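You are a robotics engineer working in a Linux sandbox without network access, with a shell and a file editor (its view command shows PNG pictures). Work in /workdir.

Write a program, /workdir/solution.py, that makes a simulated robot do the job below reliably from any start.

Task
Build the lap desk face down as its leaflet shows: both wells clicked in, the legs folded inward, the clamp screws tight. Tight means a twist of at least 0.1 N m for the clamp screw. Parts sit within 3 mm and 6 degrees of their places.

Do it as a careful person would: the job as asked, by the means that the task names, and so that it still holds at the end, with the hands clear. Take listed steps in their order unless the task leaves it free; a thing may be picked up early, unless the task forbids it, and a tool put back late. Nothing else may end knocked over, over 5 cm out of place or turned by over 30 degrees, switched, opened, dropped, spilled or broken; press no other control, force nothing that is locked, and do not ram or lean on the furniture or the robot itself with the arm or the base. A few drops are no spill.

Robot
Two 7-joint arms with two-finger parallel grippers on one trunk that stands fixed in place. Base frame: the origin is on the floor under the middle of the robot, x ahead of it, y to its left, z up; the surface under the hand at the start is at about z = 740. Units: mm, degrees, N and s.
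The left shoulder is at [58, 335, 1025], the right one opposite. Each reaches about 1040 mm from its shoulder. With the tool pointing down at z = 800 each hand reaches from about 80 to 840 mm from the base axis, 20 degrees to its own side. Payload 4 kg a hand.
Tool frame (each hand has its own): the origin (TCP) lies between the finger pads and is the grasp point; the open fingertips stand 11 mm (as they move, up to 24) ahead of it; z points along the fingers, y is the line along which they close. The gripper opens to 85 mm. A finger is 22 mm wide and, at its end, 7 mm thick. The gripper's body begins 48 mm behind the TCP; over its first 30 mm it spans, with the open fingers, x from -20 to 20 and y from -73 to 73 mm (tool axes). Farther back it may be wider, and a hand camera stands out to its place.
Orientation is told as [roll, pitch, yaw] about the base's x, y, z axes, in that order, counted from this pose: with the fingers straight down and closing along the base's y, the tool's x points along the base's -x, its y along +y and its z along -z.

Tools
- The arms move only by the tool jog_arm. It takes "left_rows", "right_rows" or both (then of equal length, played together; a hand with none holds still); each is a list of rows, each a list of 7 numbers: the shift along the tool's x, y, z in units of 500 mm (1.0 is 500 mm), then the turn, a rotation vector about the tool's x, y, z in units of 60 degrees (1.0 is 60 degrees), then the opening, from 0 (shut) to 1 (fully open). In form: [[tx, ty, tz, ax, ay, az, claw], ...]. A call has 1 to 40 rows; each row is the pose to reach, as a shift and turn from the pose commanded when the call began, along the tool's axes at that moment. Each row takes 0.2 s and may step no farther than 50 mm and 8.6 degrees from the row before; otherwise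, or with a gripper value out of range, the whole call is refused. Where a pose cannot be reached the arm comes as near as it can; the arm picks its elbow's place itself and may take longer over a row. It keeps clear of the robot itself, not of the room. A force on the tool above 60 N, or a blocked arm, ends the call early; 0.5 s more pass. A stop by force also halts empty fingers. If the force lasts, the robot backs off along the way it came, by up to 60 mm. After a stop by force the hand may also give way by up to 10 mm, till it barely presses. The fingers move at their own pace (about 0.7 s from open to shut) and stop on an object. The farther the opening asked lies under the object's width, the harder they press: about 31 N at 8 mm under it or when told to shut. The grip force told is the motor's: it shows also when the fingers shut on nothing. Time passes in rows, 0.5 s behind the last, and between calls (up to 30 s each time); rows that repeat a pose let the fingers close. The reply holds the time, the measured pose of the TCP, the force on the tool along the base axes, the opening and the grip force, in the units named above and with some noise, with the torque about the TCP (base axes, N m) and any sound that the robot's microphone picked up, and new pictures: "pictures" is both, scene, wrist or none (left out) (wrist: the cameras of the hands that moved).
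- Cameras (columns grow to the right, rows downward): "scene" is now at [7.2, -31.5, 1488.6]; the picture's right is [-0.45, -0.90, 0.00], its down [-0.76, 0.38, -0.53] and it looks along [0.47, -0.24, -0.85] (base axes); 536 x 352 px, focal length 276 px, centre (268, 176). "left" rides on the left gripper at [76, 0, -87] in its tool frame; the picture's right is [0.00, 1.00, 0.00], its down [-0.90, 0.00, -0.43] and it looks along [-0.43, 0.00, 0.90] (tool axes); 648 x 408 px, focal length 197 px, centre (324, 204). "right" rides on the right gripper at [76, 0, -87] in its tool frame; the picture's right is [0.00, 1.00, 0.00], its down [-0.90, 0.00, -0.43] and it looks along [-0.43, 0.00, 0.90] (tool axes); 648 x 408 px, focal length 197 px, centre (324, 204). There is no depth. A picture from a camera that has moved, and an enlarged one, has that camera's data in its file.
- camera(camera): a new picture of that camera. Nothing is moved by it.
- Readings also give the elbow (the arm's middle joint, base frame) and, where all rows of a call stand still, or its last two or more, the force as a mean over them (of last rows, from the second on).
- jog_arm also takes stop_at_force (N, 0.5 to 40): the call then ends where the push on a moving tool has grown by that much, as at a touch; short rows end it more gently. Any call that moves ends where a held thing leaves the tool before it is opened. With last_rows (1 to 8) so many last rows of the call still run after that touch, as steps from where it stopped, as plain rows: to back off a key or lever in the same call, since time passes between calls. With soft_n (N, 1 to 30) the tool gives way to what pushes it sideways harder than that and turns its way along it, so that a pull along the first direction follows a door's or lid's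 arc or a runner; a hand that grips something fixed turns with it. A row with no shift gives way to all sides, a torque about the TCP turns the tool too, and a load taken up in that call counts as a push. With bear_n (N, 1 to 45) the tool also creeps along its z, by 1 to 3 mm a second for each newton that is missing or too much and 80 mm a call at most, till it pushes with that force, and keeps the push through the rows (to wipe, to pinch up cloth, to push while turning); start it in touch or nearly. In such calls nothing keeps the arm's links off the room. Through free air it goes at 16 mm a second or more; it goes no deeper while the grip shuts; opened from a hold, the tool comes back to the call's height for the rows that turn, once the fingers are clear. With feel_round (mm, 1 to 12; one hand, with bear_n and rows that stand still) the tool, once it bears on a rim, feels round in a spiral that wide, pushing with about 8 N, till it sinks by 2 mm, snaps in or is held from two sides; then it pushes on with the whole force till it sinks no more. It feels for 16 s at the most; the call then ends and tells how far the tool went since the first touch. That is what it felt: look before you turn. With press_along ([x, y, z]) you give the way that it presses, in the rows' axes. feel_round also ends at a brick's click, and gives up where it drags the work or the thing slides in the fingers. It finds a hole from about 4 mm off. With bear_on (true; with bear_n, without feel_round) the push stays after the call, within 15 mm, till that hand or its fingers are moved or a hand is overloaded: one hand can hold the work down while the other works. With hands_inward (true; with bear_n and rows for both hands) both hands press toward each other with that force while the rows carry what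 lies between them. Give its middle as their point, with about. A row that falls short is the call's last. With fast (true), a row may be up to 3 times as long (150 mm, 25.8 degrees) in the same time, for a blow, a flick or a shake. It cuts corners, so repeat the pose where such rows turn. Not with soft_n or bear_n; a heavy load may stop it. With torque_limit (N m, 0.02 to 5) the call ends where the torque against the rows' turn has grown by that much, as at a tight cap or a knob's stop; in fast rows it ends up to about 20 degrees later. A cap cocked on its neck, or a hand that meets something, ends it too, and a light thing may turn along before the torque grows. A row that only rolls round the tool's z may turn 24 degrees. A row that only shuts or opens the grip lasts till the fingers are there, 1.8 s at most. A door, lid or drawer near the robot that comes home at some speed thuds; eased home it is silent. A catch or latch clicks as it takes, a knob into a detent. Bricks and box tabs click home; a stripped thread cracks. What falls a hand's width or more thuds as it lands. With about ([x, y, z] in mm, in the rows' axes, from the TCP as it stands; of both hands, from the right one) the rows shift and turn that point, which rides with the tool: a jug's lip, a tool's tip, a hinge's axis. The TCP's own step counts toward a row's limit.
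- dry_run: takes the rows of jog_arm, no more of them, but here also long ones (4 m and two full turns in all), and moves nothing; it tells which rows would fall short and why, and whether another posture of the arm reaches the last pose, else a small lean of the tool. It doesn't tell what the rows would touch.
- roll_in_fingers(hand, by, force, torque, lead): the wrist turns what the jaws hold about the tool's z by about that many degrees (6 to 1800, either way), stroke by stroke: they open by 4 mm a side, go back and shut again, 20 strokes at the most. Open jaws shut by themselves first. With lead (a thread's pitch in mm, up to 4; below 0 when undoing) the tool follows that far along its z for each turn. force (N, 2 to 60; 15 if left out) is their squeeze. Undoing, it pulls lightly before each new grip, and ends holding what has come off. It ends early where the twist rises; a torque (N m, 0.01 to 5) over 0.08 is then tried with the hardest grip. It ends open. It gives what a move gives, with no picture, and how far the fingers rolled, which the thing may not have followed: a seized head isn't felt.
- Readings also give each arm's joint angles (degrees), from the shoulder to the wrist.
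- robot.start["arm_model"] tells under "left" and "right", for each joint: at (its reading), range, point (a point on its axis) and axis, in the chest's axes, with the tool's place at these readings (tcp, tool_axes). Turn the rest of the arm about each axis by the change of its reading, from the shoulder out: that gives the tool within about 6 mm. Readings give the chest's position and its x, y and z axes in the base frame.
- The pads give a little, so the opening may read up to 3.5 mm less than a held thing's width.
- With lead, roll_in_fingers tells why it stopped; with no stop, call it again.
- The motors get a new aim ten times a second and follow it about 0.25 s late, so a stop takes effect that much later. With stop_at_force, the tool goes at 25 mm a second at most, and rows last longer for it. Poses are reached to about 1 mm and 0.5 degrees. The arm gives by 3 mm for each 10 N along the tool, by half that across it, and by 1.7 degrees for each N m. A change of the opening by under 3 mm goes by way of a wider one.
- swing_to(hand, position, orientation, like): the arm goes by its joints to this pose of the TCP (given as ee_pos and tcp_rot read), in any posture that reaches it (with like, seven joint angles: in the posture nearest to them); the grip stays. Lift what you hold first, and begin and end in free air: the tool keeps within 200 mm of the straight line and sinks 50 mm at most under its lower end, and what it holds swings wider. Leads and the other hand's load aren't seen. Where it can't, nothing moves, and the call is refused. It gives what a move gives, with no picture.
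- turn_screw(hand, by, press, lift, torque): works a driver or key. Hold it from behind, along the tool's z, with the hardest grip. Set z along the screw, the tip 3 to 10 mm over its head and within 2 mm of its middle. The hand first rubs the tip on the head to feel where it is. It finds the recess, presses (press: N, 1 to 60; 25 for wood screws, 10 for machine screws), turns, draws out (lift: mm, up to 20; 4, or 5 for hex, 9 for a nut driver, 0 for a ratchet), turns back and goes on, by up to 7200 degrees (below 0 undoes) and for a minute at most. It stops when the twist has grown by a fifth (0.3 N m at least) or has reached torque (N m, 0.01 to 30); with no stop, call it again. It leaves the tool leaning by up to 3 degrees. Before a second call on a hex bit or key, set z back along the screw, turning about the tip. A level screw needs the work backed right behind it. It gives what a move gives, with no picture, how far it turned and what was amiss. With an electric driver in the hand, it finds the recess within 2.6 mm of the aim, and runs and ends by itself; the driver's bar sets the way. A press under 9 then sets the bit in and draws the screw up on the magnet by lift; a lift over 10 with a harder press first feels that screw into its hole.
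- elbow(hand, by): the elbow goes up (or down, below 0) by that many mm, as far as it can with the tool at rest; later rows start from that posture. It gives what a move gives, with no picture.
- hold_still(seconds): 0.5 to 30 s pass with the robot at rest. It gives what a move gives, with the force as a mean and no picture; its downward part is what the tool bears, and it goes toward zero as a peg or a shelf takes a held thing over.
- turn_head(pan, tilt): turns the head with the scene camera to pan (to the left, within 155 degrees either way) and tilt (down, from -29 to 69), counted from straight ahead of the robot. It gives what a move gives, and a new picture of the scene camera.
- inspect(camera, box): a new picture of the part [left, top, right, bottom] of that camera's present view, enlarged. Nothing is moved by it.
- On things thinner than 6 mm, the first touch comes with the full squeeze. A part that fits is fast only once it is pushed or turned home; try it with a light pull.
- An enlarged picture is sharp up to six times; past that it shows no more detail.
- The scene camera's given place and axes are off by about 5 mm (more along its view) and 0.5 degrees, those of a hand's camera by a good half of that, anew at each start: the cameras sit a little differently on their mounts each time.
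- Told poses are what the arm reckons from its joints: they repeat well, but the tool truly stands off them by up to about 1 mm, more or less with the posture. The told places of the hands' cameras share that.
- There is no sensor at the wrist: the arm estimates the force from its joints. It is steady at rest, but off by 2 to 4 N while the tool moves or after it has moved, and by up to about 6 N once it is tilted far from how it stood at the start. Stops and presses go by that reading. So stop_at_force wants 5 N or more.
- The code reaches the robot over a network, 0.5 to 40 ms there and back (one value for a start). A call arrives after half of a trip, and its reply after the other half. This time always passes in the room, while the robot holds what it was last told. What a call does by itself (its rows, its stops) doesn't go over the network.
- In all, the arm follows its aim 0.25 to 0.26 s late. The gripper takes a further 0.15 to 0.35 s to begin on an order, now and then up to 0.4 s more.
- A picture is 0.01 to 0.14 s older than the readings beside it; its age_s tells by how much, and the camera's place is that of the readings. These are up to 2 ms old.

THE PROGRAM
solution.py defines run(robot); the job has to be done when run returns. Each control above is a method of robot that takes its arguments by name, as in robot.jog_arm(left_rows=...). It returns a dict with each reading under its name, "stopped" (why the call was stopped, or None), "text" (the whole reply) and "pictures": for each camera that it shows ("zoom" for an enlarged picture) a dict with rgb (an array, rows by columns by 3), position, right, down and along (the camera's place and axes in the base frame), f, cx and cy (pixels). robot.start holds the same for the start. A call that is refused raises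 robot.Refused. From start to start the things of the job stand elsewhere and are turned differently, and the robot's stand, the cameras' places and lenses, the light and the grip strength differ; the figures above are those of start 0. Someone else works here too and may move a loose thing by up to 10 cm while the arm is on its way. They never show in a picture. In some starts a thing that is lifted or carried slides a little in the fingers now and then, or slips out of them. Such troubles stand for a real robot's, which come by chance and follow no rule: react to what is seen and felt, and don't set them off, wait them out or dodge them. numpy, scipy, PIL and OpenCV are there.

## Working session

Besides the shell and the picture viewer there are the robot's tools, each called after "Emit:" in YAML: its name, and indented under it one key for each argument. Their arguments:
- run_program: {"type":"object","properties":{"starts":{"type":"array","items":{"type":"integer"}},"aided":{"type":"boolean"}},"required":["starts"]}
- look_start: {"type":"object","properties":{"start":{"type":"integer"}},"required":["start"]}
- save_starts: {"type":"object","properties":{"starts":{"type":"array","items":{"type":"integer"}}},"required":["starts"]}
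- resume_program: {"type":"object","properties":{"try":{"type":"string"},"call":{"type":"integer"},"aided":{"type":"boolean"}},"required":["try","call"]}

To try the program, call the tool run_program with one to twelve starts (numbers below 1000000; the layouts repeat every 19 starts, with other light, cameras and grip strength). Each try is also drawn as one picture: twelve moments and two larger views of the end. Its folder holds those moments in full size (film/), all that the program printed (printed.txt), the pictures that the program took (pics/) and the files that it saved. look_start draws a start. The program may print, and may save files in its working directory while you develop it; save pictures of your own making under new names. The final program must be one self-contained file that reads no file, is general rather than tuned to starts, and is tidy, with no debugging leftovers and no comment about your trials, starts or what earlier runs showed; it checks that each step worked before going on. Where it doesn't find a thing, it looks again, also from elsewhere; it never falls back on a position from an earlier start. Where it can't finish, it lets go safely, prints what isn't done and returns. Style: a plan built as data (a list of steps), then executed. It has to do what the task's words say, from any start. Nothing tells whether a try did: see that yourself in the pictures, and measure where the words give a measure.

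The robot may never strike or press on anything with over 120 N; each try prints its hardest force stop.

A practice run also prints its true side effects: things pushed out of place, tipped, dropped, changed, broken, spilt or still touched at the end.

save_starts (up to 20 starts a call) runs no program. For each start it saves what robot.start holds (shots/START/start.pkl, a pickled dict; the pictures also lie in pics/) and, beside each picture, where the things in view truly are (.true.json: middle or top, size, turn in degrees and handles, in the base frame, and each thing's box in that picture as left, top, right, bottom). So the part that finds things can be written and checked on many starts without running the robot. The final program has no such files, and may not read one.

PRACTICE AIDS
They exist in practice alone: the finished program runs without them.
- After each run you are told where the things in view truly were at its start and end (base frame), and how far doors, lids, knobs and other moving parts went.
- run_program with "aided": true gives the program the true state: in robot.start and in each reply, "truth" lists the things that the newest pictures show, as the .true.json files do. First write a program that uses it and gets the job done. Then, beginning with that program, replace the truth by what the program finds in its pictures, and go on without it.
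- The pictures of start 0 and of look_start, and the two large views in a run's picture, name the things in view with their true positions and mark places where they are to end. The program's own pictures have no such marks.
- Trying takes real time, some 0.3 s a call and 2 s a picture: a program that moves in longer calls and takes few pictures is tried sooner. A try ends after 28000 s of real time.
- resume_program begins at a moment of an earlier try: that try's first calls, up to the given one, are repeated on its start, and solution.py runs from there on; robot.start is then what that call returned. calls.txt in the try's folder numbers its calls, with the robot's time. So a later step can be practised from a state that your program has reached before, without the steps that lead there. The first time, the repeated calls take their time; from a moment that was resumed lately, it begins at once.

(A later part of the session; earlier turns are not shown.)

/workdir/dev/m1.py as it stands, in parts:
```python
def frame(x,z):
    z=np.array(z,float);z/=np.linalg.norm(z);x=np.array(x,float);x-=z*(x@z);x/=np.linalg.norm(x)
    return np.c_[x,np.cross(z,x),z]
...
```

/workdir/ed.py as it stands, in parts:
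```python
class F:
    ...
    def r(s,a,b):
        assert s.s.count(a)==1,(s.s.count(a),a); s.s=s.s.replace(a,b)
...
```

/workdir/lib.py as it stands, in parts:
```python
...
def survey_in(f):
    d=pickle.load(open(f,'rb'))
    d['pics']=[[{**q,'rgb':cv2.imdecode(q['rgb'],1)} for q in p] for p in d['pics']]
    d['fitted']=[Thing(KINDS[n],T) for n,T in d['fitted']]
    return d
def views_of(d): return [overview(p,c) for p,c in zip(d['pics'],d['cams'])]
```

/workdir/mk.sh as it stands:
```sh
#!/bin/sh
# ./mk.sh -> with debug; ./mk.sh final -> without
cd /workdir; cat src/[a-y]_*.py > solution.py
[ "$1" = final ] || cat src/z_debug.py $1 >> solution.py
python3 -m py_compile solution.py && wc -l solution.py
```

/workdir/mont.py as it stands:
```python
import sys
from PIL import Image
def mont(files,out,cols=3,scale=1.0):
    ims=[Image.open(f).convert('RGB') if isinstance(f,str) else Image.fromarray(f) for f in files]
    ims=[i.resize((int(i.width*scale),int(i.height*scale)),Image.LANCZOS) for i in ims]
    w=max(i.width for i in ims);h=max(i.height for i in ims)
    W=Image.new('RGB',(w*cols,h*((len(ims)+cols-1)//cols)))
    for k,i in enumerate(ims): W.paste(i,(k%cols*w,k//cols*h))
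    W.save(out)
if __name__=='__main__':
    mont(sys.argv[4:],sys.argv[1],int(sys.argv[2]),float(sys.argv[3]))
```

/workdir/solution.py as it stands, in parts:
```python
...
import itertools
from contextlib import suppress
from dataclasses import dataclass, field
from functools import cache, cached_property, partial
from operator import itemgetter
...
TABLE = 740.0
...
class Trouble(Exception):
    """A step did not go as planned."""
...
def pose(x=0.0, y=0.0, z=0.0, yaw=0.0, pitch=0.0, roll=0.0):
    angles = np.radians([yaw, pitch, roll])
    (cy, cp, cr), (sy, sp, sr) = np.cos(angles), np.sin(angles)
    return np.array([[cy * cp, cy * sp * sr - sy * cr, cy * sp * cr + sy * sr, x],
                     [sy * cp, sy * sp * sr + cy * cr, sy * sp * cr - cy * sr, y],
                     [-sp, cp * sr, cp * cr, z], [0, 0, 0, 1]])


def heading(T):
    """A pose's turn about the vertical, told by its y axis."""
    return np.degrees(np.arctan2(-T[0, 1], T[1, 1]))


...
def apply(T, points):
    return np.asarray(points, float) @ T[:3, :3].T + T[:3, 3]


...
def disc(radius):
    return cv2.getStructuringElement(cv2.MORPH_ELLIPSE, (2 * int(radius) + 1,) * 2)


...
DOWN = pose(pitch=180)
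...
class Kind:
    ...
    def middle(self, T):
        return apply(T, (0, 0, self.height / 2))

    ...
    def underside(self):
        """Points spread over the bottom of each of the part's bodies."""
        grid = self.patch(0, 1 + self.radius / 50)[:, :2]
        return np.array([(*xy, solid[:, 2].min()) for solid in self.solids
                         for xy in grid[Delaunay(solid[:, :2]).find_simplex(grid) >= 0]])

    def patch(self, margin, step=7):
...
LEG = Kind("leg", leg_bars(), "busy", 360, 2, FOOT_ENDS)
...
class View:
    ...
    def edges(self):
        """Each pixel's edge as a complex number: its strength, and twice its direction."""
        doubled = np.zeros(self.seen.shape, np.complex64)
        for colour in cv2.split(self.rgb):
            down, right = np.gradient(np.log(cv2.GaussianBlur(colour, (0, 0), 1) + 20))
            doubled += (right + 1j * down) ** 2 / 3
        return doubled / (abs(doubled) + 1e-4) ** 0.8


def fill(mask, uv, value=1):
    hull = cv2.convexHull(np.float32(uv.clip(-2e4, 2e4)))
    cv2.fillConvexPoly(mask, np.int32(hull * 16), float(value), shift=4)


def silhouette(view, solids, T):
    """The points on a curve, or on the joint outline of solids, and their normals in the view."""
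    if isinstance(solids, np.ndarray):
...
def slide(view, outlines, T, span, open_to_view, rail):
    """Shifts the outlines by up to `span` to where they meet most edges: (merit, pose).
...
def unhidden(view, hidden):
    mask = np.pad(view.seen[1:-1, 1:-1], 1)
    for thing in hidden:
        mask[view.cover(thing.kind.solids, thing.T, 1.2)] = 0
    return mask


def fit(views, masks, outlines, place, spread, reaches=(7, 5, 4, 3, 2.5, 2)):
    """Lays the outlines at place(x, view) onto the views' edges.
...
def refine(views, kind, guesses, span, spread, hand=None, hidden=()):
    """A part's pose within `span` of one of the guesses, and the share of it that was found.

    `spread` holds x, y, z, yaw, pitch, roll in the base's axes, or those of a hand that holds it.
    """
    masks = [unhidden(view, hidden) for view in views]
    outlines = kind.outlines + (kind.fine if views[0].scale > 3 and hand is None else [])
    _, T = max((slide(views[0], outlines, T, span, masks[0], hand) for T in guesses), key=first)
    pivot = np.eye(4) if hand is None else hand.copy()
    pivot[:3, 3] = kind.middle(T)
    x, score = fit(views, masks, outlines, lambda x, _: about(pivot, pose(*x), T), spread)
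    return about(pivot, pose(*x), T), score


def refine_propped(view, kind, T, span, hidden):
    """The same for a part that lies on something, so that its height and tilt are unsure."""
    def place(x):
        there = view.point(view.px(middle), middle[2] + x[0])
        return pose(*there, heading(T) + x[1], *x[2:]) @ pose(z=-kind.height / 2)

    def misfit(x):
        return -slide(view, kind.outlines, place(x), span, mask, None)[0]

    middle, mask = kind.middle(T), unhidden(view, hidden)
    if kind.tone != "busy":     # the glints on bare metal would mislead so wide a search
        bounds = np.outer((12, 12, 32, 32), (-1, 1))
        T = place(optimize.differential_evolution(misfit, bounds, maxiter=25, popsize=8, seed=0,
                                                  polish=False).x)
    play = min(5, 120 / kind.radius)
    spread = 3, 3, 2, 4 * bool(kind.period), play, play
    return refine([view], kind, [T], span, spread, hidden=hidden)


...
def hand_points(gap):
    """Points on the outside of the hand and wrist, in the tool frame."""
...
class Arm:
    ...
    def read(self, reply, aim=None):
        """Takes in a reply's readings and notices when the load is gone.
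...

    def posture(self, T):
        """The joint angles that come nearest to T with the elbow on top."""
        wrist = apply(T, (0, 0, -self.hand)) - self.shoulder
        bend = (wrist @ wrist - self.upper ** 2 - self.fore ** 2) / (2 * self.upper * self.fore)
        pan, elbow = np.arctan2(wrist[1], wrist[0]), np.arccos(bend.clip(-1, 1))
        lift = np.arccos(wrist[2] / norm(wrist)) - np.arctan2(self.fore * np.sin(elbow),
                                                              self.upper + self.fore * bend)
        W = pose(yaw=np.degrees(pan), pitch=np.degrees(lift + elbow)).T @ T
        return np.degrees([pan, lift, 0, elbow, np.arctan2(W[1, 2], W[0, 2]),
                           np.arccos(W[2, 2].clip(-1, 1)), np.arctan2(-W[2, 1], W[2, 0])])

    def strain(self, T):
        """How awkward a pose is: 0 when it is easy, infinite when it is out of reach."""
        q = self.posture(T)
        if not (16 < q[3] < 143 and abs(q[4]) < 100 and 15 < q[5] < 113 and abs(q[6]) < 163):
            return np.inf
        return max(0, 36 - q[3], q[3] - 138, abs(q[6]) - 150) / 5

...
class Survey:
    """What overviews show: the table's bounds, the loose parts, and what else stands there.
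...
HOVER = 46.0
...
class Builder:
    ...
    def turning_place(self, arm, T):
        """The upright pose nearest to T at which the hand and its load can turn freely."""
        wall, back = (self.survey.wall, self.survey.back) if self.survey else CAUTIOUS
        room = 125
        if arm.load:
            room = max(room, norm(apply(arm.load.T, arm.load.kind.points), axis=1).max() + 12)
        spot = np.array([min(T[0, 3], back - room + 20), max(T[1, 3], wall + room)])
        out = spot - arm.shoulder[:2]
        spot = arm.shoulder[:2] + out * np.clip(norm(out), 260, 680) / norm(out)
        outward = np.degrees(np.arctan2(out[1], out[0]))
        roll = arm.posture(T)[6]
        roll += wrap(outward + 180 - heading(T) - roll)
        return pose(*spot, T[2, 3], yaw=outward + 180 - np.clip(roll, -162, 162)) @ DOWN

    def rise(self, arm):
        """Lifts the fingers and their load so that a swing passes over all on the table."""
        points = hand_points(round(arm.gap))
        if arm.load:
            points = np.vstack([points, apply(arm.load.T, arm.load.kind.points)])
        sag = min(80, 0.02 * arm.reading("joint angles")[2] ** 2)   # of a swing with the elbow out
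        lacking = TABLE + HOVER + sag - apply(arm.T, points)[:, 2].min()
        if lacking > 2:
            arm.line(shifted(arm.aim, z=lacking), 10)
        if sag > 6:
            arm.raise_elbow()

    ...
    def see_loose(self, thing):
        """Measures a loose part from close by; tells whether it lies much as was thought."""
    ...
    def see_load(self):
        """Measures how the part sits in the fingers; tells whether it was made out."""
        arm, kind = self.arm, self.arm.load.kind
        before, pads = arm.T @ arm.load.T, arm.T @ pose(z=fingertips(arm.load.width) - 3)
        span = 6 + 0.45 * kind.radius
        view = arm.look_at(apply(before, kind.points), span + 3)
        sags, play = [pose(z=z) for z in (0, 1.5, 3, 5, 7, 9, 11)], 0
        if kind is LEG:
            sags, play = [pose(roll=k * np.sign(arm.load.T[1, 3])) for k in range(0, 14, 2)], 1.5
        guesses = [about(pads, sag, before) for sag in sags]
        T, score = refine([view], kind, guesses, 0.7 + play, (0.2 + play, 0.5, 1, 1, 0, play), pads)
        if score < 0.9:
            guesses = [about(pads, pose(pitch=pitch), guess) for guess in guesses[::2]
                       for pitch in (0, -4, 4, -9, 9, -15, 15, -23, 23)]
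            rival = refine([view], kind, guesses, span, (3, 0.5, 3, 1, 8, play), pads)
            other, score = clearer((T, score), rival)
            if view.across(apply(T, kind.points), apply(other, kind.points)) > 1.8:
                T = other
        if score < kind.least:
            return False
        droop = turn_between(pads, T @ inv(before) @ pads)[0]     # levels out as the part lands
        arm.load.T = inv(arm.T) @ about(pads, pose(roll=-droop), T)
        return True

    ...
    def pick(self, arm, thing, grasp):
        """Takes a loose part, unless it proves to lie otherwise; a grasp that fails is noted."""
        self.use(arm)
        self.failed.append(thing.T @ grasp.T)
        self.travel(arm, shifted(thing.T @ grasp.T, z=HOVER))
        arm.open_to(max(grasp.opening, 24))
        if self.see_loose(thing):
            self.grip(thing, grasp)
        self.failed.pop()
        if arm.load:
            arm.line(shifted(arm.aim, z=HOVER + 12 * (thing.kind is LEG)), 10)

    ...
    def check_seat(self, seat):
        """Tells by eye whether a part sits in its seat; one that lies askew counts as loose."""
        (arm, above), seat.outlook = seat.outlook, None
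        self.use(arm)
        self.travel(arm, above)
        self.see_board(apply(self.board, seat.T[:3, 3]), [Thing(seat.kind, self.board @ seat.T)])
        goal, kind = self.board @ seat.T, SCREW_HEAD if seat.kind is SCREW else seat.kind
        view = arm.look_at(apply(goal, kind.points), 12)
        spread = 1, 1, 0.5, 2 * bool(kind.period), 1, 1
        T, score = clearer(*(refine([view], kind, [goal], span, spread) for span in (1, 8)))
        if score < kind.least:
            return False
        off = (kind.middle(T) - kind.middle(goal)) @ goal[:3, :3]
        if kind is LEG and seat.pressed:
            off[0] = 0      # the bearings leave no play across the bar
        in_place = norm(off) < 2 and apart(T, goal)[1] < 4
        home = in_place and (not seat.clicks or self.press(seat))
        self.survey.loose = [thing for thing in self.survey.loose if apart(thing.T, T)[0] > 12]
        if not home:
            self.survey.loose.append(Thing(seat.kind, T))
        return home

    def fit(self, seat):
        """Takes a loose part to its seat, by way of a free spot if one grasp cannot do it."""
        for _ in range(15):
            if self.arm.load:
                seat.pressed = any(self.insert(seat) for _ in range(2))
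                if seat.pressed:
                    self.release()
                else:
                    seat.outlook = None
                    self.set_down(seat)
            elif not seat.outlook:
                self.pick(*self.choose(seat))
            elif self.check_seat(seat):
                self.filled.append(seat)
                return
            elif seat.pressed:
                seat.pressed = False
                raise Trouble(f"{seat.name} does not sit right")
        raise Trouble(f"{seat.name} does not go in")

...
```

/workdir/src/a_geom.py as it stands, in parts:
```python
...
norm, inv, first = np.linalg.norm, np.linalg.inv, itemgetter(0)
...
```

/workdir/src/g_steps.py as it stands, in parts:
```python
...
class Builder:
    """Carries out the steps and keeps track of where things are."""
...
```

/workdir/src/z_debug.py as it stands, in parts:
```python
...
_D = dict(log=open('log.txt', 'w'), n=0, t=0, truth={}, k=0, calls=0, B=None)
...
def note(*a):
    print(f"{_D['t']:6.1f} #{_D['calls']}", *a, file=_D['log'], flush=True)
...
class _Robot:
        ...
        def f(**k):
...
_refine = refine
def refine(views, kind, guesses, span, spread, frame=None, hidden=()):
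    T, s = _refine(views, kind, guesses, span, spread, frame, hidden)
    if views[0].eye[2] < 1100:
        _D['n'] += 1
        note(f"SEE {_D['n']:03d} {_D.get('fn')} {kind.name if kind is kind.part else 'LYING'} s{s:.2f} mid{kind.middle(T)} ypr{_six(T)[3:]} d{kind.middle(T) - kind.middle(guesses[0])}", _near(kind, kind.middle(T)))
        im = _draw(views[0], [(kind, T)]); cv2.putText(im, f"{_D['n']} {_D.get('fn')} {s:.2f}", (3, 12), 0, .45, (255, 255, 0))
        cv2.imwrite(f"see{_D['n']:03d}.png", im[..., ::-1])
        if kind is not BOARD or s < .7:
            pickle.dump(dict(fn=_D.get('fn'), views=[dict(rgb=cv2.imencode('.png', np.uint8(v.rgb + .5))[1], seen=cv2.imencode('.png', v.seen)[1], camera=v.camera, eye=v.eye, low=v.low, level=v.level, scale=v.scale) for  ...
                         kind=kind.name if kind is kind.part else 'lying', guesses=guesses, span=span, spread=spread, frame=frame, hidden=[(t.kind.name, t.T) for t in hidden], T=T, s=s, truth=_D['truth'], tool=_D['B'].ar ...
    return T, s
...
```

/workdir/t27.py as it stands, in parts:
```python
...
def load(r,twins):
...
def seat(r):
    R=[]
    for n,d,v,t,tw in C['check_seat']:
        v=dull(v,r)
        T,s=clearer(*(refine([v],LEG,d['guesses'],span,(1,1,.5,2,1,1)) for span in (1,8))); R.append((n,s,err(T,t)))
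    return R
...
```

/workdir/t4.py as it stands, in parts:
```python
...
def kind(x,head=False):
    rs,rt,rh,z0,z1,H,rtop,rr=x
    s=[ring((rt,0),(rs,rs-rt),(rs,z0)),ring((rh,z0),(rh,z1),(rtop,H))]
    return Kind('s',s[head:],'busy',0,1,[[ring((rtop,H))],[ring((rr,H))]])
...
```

View /workdir/v/a.png

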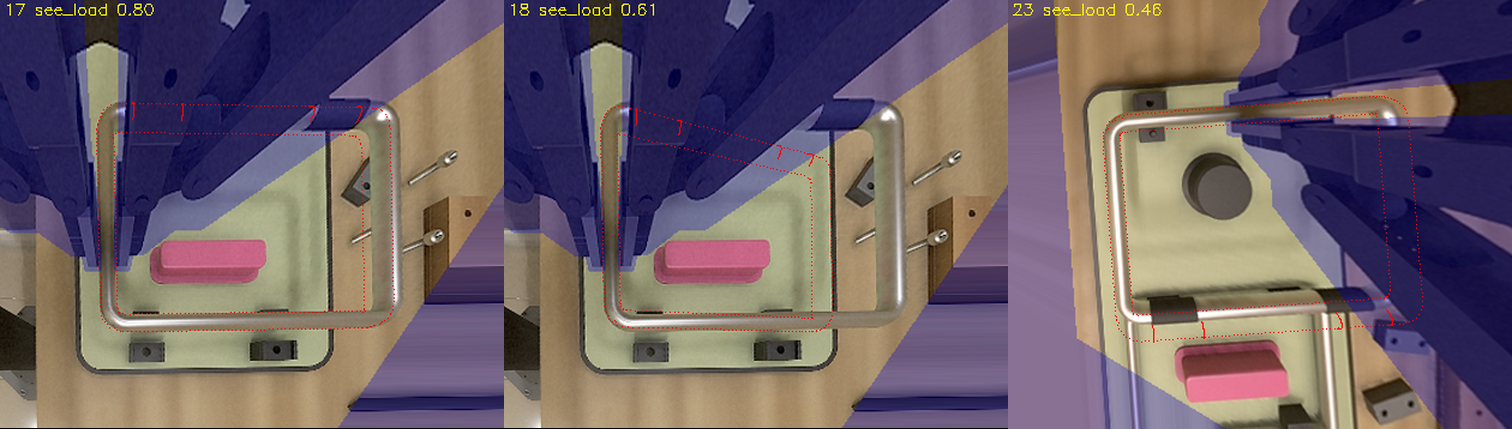

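```bash
cd /workdir && rm -rf dev/src_045 && cp -r src dev/src_045 && cp solution.py dev/solution_045.py && python3 - <<'E'
from ed import F
with F('a') as f:
    f.r("from contextlib import suppress\n","from contextlib import suppress\nfrom copy import copy\n")
with F('b') as f:
    f.r('''        return np.array([(*xy, solid[:, 2].min()) for solid in self.solids
                         for xy in grid[Delaunay(solid[:, :2]).find_simplex(grid) >= 0]])
''','''        soles = [solid[solid[:, 2] < solid[:, 2].min() + 0.75] for solid in self.solids]
        return np.array([(*xy, sole[:, 2].min()) for sole in soles
                         for xy in grid[Delaunay(sole[:, :2]).find_simplex(grid) >= 0]])
''')
with F('c') as f:
    f.r('''        return doubled / (abs(doubled) + 1e-4) ** 0.8
''','''        return doubled / (abs(doubled) + 1e-4) ** 0.8

    @cached_property
    def matt(self):
        """The same view without the glints along bars, which would pass for their edges."""
        view = copy(self)
        view.rgb = cv2.morphologyEx(self.rgb, cv2.MORPH_OPEN, disc(3 * self.scale))
        vars(view).pop("edges", None)
        return view
''')
    f.r("def refine(views, kind","def refine(view, kind")
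    f.r('''    masks = [unhidden(view, hidden) for view in views]
    outlines = kind.outlines + (kind.fine if views[0].scale > 3 and hand is None else [])
    _, T = max((slide(views[0], outlines, T, span, masks[0], hand) for T in guesses), key=first)
''','''    view, mask = view.matt if kind is LEG else view, unhidden(view, hidden)
    outlines = kind.outlines + (kind.fine if view.scale > 3 and hand is None else [])
    _, T = max((slide(view, outlines, T, span, mask, hand) for T in guesses), key=first)
''')
    f.r("fit(views, masks, outlines, lambda x, _:","fit([view], [mask], outlines, lambda x, _:")
with F('d') as f:
    f.r('''    def posture(self, T):''','''    def bulk(self):
        """Points on the hand and on its load, in the tool frame."""
        held = [apply(self.load.T, self.load.kind.points)] if self.load else []
        return np.vstack([hand_points(round(self.gap))] + held)

    def posture(self, T):''')
with F('g') as f:
    f.r('''        return pose(*spot, T[2, 3], yaw=outward + 180 - np.clip(roll, -162, 162)) @ DOWN
''','''        height = max(T[2, 3], TABLE + HOVER + arm.bulk()[:, 2].max())
        return pose(*spot, height, yaw=outward + 180 - np.clip(roll, -162, 162)) @ DOWN
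''')
    f.r('''        points = hand_points(round(arm.gap))
        if arm.load:
            points = np.vstack([points, apply(arm.load.T, arm.load.kind.points)])
''','')
    f.r("apply(arm.T, points)[:, 2].min()","apply(arm.T, arm.bulk())[:, 2].min()")
    f.r('''        if kind is LEG:
            sags, play''','''        if kind is LEG:     # it sags by rolling round the bar that is held
            pads = pose(*pads[:3, 3], yaw=heading(pads)) @ DOWN
            sags, play''')
    f.r("        if self.see_loose(thing):\n","        if self.see_loose(thing) and arm.strain(thing.T @ grasp.T) < np.inf:\n")
    f.r('''        (arm, above), seat.outlook = seat.outlook, None
''','''        (arm, above), pressed = seat.outlook, seat.pressed
        seat.outlook, seat.pressed = None, False
''')
    f.r('''        if score < kind.least:
            return False
        off =''','''        if score < kind.least and pressed:
            raise Trouble(f"{seat.name} did not stay in its place")
        if score < kind.least:
            return False
        off =''')
    f.r("if kind is LEG and seat.pressed:","if kind is LEG and pressed:")
    f.r('''            elif seat.pressed:
                seat.pressed = False
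                raise Trouble(f"{seat.name} does not sit right")
''','')
import glob,re
for p in glob.glob('src/[a-h]_*.py'):
    s=open(p).read(); open(p,'w').write(s.replace('refine([view], ','refine(view, '))
s=open('src/z_debug.py').read()
s=s.replace('''def refine(views, kind, guesses, span, spread, frame=None, hidden=()):
    T, s = _refine(views,''','''def refine(view, kind, guesses, span, spread, frame=None, hidden=()):
    views = [view]
    T, s = _refine(view,''')
open('src/z_debug.py','w').write(s)
E
./mk.sh final && python3 lint.py; ls t*.py dev/*.py | tr '\n' ' '; grep -l "Survey(" t*.py | tr '\n' ' '; cat dev/inj5.py; python3 -c "
import solution as S
for k in (S.LEG,S.PEN_WELL,S.CRAYON_WELL,S.CLAMP,S.SCREW,S.LYING_SCREW): print(k.name,len(k.underside),k.underside.min(0).round(1),k.underside.max(0).round(1))"
```

```text
1496 solution.py
undefined []
unused ['__init__', '_', '__post_init__']
attrs never read []
long [] lines 1496
[]

_insert, _dropped, _rng = Builder.insert, set(), []
def _drop(self, seat):
    arm, load = self.arm, self.arm.load
    if not _rng: _rng.append(np.random.default_rng(int(abs(sum(self.robot.start['left_ee_pos'])) * 10) + SEED))
    cost, goal = best_goal(arm, self.terrain(), load, self.goals(seat, load.kind))
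    if seat.name not in _dropped and cost < DETOUR:
        _dropped.add(seat.name); p, share = _rng[0].random(2)
        if p < (0.85 if seat.clicks else PROB):
            G = shifted(goal @ inv(load.T), z=HOVER); share = min(1, 0.35 + share * 0.68)
            seat.outlook = arm, shifted(goal @ inv(load.T), z=35)
            T = between(arm.aim, G, share)
            if arm.strain(T) == np.inf: T[:3, :3] = G[:3, :3]
            self.travel(arm, T)
            note('DROP', seat.name, round(share, 2), apply(inv(self.board), load.kind.middle(arm.T @ load.T)))
            arm.load = None; arm.open_to(load.width + 4); arm.open_to(0); raise Trouble('dropped on purpose')
    return _insert(self, seat)
Builder.insert = _drop
Builder.tighten = lambda *a: None
SEED, PROB = 7, 0.4
_plan = plan
def plan(board): steps = _plan(board); return steps[:4] + steps[-2:]
leg 319 [-61.9 -83.9   0. ] [60.7 81.7  0. ]
pen well 2281 [-26.4 -26.4   0. ] [26.6 26.6 10. ]
crayon well 1804 [-16. -46.   1.] [14.9 44.7 10. ]
clamp 392 [-19.9  -9.9   0. ] [19.1  8.9  0. ]
screw 82 [-4.2 -4.2  0. ] [ 4.6  4.6 16.1]
screw 12 [-9.1 -1.7 -0.1] [ 9.3  2.  -0. ]
```

```bash
cd /workdir; cat t17.py; ls runs/*/survey*.pkl | wc -l
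```

```text
from lib import *
def tilt(T): return round(float(np.degrees(np.arccos(min(1,T[2,2])))))
def short(t): return (t.kind.name[:3] if t.kind is t.kind.part else 'LY',*t.kind.middle(t.T).round().astype(int).tolist(),tilt(t.T),round(float(t.sureness),2))
def job(a):
    run,n=a.split(':');d=survey_in(f'runs/{run}/survey1.pkl');t=time.time();S0=Survey(views_of(d),d['board'],d['fitted'],[],None);t=time.time()-t
    if n=='1': return a,f'{t:.0f}s',round(min(t.sureness for t in S0.loose),2),len(S0.loose),[short(t) for t in S0.loose if t.T[2,3]>741]
    d=survey_in(f'runs/{run}/survey{n}.pkl');S=Survey(views_of(d),d['board'],d['fitted'],[],S0)
    return a,f'{t:.0f}s',round(min(t.sureness for t in S0.loose),2),len(S0.loose),[short(t) for t in S0.loose if t.T[2,3]>741],len(S.loose)+len(d['fitted']),[short(t) for t in S.loose if t.T[2,3]>741 or t.sureness<.22]
from multiprocessing import Pool
cv2.setNumThreads(1)
with Pool(2) as p:
    for r in p.map(job,sys.argv[1:]): print(*r)
360
```

```bash
cd /workdir && cat lib.py | head -40; cat > t28.py <<'E'
# survey regression: python3 t28.py MODULEFILE OUT
import sys,importlib.util
sp=importlib.util.spec_from_file_location('solution',sys.argv[1]); M=importlib.util.module_from_spec(sp); sys.modules['solution']=M; sp.loader.exec_module(M)
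from lib import *
import glob,pickle,re
cv2.setNumThreads(1)
out={}
for run in sorted(sum((glob.glob(f'runs/{r}_*') for r in ('034','039','040','045')),[])):
    S0=None
    for n in range(1,7):
        try: d=survey_in(f'{run}/survey{n}.pkl')
        except FileNotFoundError: break
        S=Survey(views_of(d),d['board'],d['fitted'],[],S0); S0=S0 or S
        out[f'{run[5:]}:{n}']=([(t.kind.name,t.kind is t.kind.part,t.kind.middle(t.T),heading(t.T),np.degrees(np.arccos(min(1,t.T[2,2]))),t.sureness) for t in S.loose],d['truth'],[t.kind.middle(t.T) for t in d['fitted']])
pickle.dump(out,open(sys.argv[2],'wb'))
E
(python3 t28.py dev/solution_045.py v/old.pkl & python3 t28.py solution.py v/new.pkl; wait) 2>&1 | tail -5
```

```text
import glob,pickle,time,sys,os
for f in sorted(glob.glob('src/[a-y]_*.py')): exec(compile(open(f).read(),f,'exec'))
from mont import mont
np.set_printoptions(precision=2,suppress=True,linewidth=200)
NAMES={'desk board':BOARD,'pen well':PEN_WELL,'crayon well':CRAYON_WELL,'folding leg':LEG,'leg clamp':CLAMP,'clamp screw':SCREW}
def six(T): 
    e=Rotation.from_matrix(T[:3,:3]).as_euler('xyz',degrees=True);return np.r_[T[:3,3],e[::-1]]
def tool(p):
    T=pose(*p['tcp']);T[:3,:3]=p['R'];return T
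def hview(p,centre,r,scale=None,fix=np.eye(4)):
    cam=camera_pose(p)@fix;c=np.array(centre,float)
    v=View([p],cam,c[:2]-r,c[:2]+r,c[2],scale or p['f']/norm(c-cam[:3,3]))
    v.seen[v.cover(fingers(p['gap']),tool(p),.4 if scale is None else 8)]=0
    return v
def draw(v,items,size=None):
    im=np.uint8((v.rgb/255)**.7*255);im[v.seen==0]=im[v.seen==0]*.6+np.array([0,0,90])
    k=size/max(im.shape) if size else 1
    im=cv2.resize(im,None,fx=k,fy=k,interpolation=cv2.INTER_CUBIC if k>1 else cv2.INTER_AREA)
    for kind,T in items:
        for s in kind.outlines:
            for u in (v.px(apply(T,silhouette(v,s,T)[0]))+.5)*k-.5:
                u=np.round(u).astype(int)
                if 0<=u[0]<im.shape[1] and 0<=u[1]<im.shape[0]: im[u[1],u[0]]=(0,255,255) if kind is CRAYON_WELL else (255,0,0)
    return im
KINDS={k.name:k for k in (BOARD,SCREW_HEAD,LEG,CRAYON_WELL,PEN_WELL,CLAMP,SCREW)};KINDS['lying']=LYING_SCREW
def load(f):
    d=pickle.load(open(f,'rb'));vs=[]
    for q in d['views']:
        v=View.__new__(View);v.__dict__.update(q);v.rgb=np.float32(cv2.imdecode(q['rgb'],1));v.seen=cv2.imdecode(q['seen'],0);vs.append(v)
    d['views']=vs;d['kind']=k=KINDS[d['kind']];d['hidden']=[Thing(KINDS[n],T) for n,T in d['hidden']]
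    c=[t for t in d['truth'] if NAMES.get(t['name']) is (SCREW if k is SCREW_HEAD else k.part)]
    d['true']=min(c,key=lambda t:norm(t['centre']-k.middle(d['T']))) if c else None
    return d
def survey_in(f):
    d=pickle.load(open(f,'rb'))
    d['pics']=[[{**q,'rgb':cv2.imdecode(q['rgb'],1)} for q in p] for p in d['pics']]
    d['fitted']=[Thing(KINDS[n],T) for n,T in d['fitted']]
    return d
def views_of(d): return [overview(p,c) for p,c in zip(d['pics'],d['cams'])]
Still running in the background as job /tmp/bash_jobs.1000/f8138d093141 (pid 10875).
```

```bash
cd /workdir && kill -- -$(cat /tmp/bash_jobs.1000/f8138d093141/pid); sed -i "s#sorted(glob.glob('src/\[a-y\]_\*.py'))#sorted(glob.glob(os.environ.get('SRC','src/[a-y]_*.py')))#" lib.py && sed -i '2,3d' t28.py && sed -i 's/sys.argv\[2\]/sys.argv[1]/' t28.py && head -2 lib.py && cat > t29.py <<'E'
import pickle,numpy as np,sys
N={'pen well':'pen well','crayon well':'crayon well','folding leg':'leg','leg clamp':'clamp','clamp screw':'screw'}
def score(f):
    R={}
    for k,(L,truth,fitted) in pickle.load(open(f,'rb')).items():
        for t in truth:
            c=np.array(t['centre'])
            if t['name'] not in N or any(np.linalg.norm(c-m)<8 for m in fitted): continue
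            m=min([l for l in L if l[0]==N[t['name']]],key=lambda l:np.linalg.norm(l[2]-c),default=None)
            R[k.replace('start',''),N[t['name']],*map(int,c),t['tilt']]=(999,0,0) if m is None else (round(float(np.linalg.norm(m[2]-c)),1),round(float(m[5]),2),round(abs((m[3]-t['yaw']+180)%360-180)) if m[0]=='leg' else 0)
    return R
A,B=score(sys.argv[1]),score(sys.argv[2])
for name in N.values():
    for up in (0,1):
        ks=[k for k in A if k[1]==name and (k[5]>1 or k[4]>754)==up]
        if ks: print(name,up,len(ks),*[(np.percentile([R[k][0] for k in ks],[50,90]).round(1).tolist(),int(sum(R[k][0]>12 or R[k][2]>8 for k in ks)),np.percentile([R[k][1] for k in ks],[5,50]).round(2).tolist()) for R in (A,B)])
for k in A:
    if abs(A[k][0]-B[k][0])>5 or abs(A[k][2]-B[k][2])>5: print(k,A[k],B[k])
E
export OMP_NUM_THREADS=1 OPENBLAS_NUM_THREADS=1; (SRC=dev/solution_045.py python3 t28.py v/old.pkl & python3 t28.py v/new.pkl; wait) 2>&1 | tail -5; python3 t29.py v/old.pkl v/new.pkl
```

```text
import glob,pickle,time,sys,os
for f in sorted(glob.glob(os.environ.get('SRC','src/[a-y]_*.py'))): exec(compile(open(f).read(),f,'exec'))
Still running in the background as job /tmp/bash_jobs.1000/cf7b1c4472ce (pid 10901).
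```

```bash
tail -n +3 /tmp/bash_jobs.1000/cf7b1c4472ce/stdout | cut -c1-170; cat /tmp/bash_jobs.1000/cf7b1c4472ce/stderr | tail -3
```

```text
pen well 0 45 ([1.1, 2.2], 0, [0.67, 0.83]) ([1.1, 2.2], 0, [0.67, 0.83])
pen well 1 13 ([1.2, 4.5], 0, [0.47, 0.56]) ([1.2, 4.5], 0, [0.47, 0.56])
crayon well 0 59 ([1.2, 1.9], 0, [0.7, 0.93]) ([1.2, 1.9], 0, [0.7, 0.93])
crayon well 1 15 ([4.0, 6.5], 0, [0.36, 0.76]) ([4.0, 6.5], 0, [0.36, 0.76])
leg 0 164 ([3.9, 5.6], 0, [0.23, 0.3]) ([1.9, 3.6], 0, [0.19, 0.27])
leg 1 17 ([3.2, 7.0], 0, [0.17, 0.27]) ([1.3, 5.5], 0, [0.2, 0.31])
clamp 0 410 ([1.1, 2.3], 0, [0.81, 0.86]) ([1.1, 2.3], 0, [0.81, 0.86])
clamp 1 8 ([8.3, 109.0], 1, [0.2, 0.24]) ([8.3, 109.0], 1, [0.2, 0.24])
screw 0 384 ([1.4, 2.3], 1, [0.5, 0.64]) ([1.4, 2.3], 1, [0.5, 0.64])
screw 1 27 ([2.1, 9.2], 1, [0.24, 0.44]) ([2.1, 9.2], 1, [0.24, 0.44])
('034_40:2', 'leg', 371, -367, 745, 0) (6.0, 0.25, 2) (0.6, 0.26, 0)
('039_58:2', 'leg', 320, -199, 764, 12) (9.0, 0.19, 1) (1.0, 0.22, 0)
('039_61:2', 'clamp', 615, -21, 744, 0) (1.8, 0.49, 0) (7.3, 0.24, 0)
('039_63:2', 'leg', 514, -248, 752, 6) (8.6, 0.15, 1) (1.3, 0.41, 0)
('039_64:2', 'leg', 332, -190, 763, 12) (2.8, 0.22, 3) (9.3, 0.13, 5)
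('039_64:3', 'leg', 503, -276, 751, 4) (1.6, 0.37, 2) (7.1, 0.33, 3)
```

```bash
cd /workdir && python3 -c "
import pickle
for f in ('old','new'): print(sorted((round(float(l[5]),2),k) for k,(L,_,_) in pickle.load(open(f'v/{f}.pkl','rb')).items() for l in L if l[0]=='leg')[:7])"
cat > dev/inj6.py <<'E'

_rng, _done = [], set()
def _r(self):
    if not _rng: _rng.append(np.random.default_rng(int(abs(sum(self.robot.start['left_ee_pos']) + self.robot.start['pictures']['scene']['f']) * 10)))
    return _rng[0]
_see_load, _check, _choose, _grasps = Builder.see_load, Builder.check_seat, Builder.choose, grasps
def _sl(self):
    ok = _see_load(self); load = self.arm.load; key = len(self.filled)
    if ok and load.kind is LEG and key not in _done:
        _done.add(key); d = _r(self).uniform(3, 11) * _r(self).choice([-1, 1])
        note('OFFSET', round(d, 1)); load.T = load.T @ pose(y=d)
    return ok
def _cs(self, seat):
    ok = _check(self, seat)
    if not ok and _r(self).random() < 0.5: raise Trouble('by survey')
    return ok
def _ch(self, seat):
    _D['lean'] = _r(self).random() < 0.5
    return _choose(self, seat)
def grasps(thing):
    for g in _grasps(thing):
        if _D.get('lean') and thing.kind is LEG and g.T[2, 2] < -0.95: g.cost += 18
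        yield g
Builder.see_load, Builder.check_seat, Builder.choose = _sl, _cs, _ch
_plan = plan
def plan(board): steps = _plan(board); return steps[:4] + steps[-2:]
E
./mk.sh dev/inj6.py
```

```text
[(0.15, '039_start63:2'), (0.17, '040_start71:4'), (0.19, '034_start39:1'), (0.19, '039_start58:2'), (0.21, '045_start132:1'), (0.22, '039_start64:2'), (0.22, '039_start66:1')]
[(0.13, '039_start64:2'), (0.18, '040_start70:1'), (0.18, '040_start70:2'), (0.18, '040_start70:4'), (0.18, '040_start70:6'), (0.18, '045_start126:1'), (0.18, '045_start131:1')]
1641 solution.py
```

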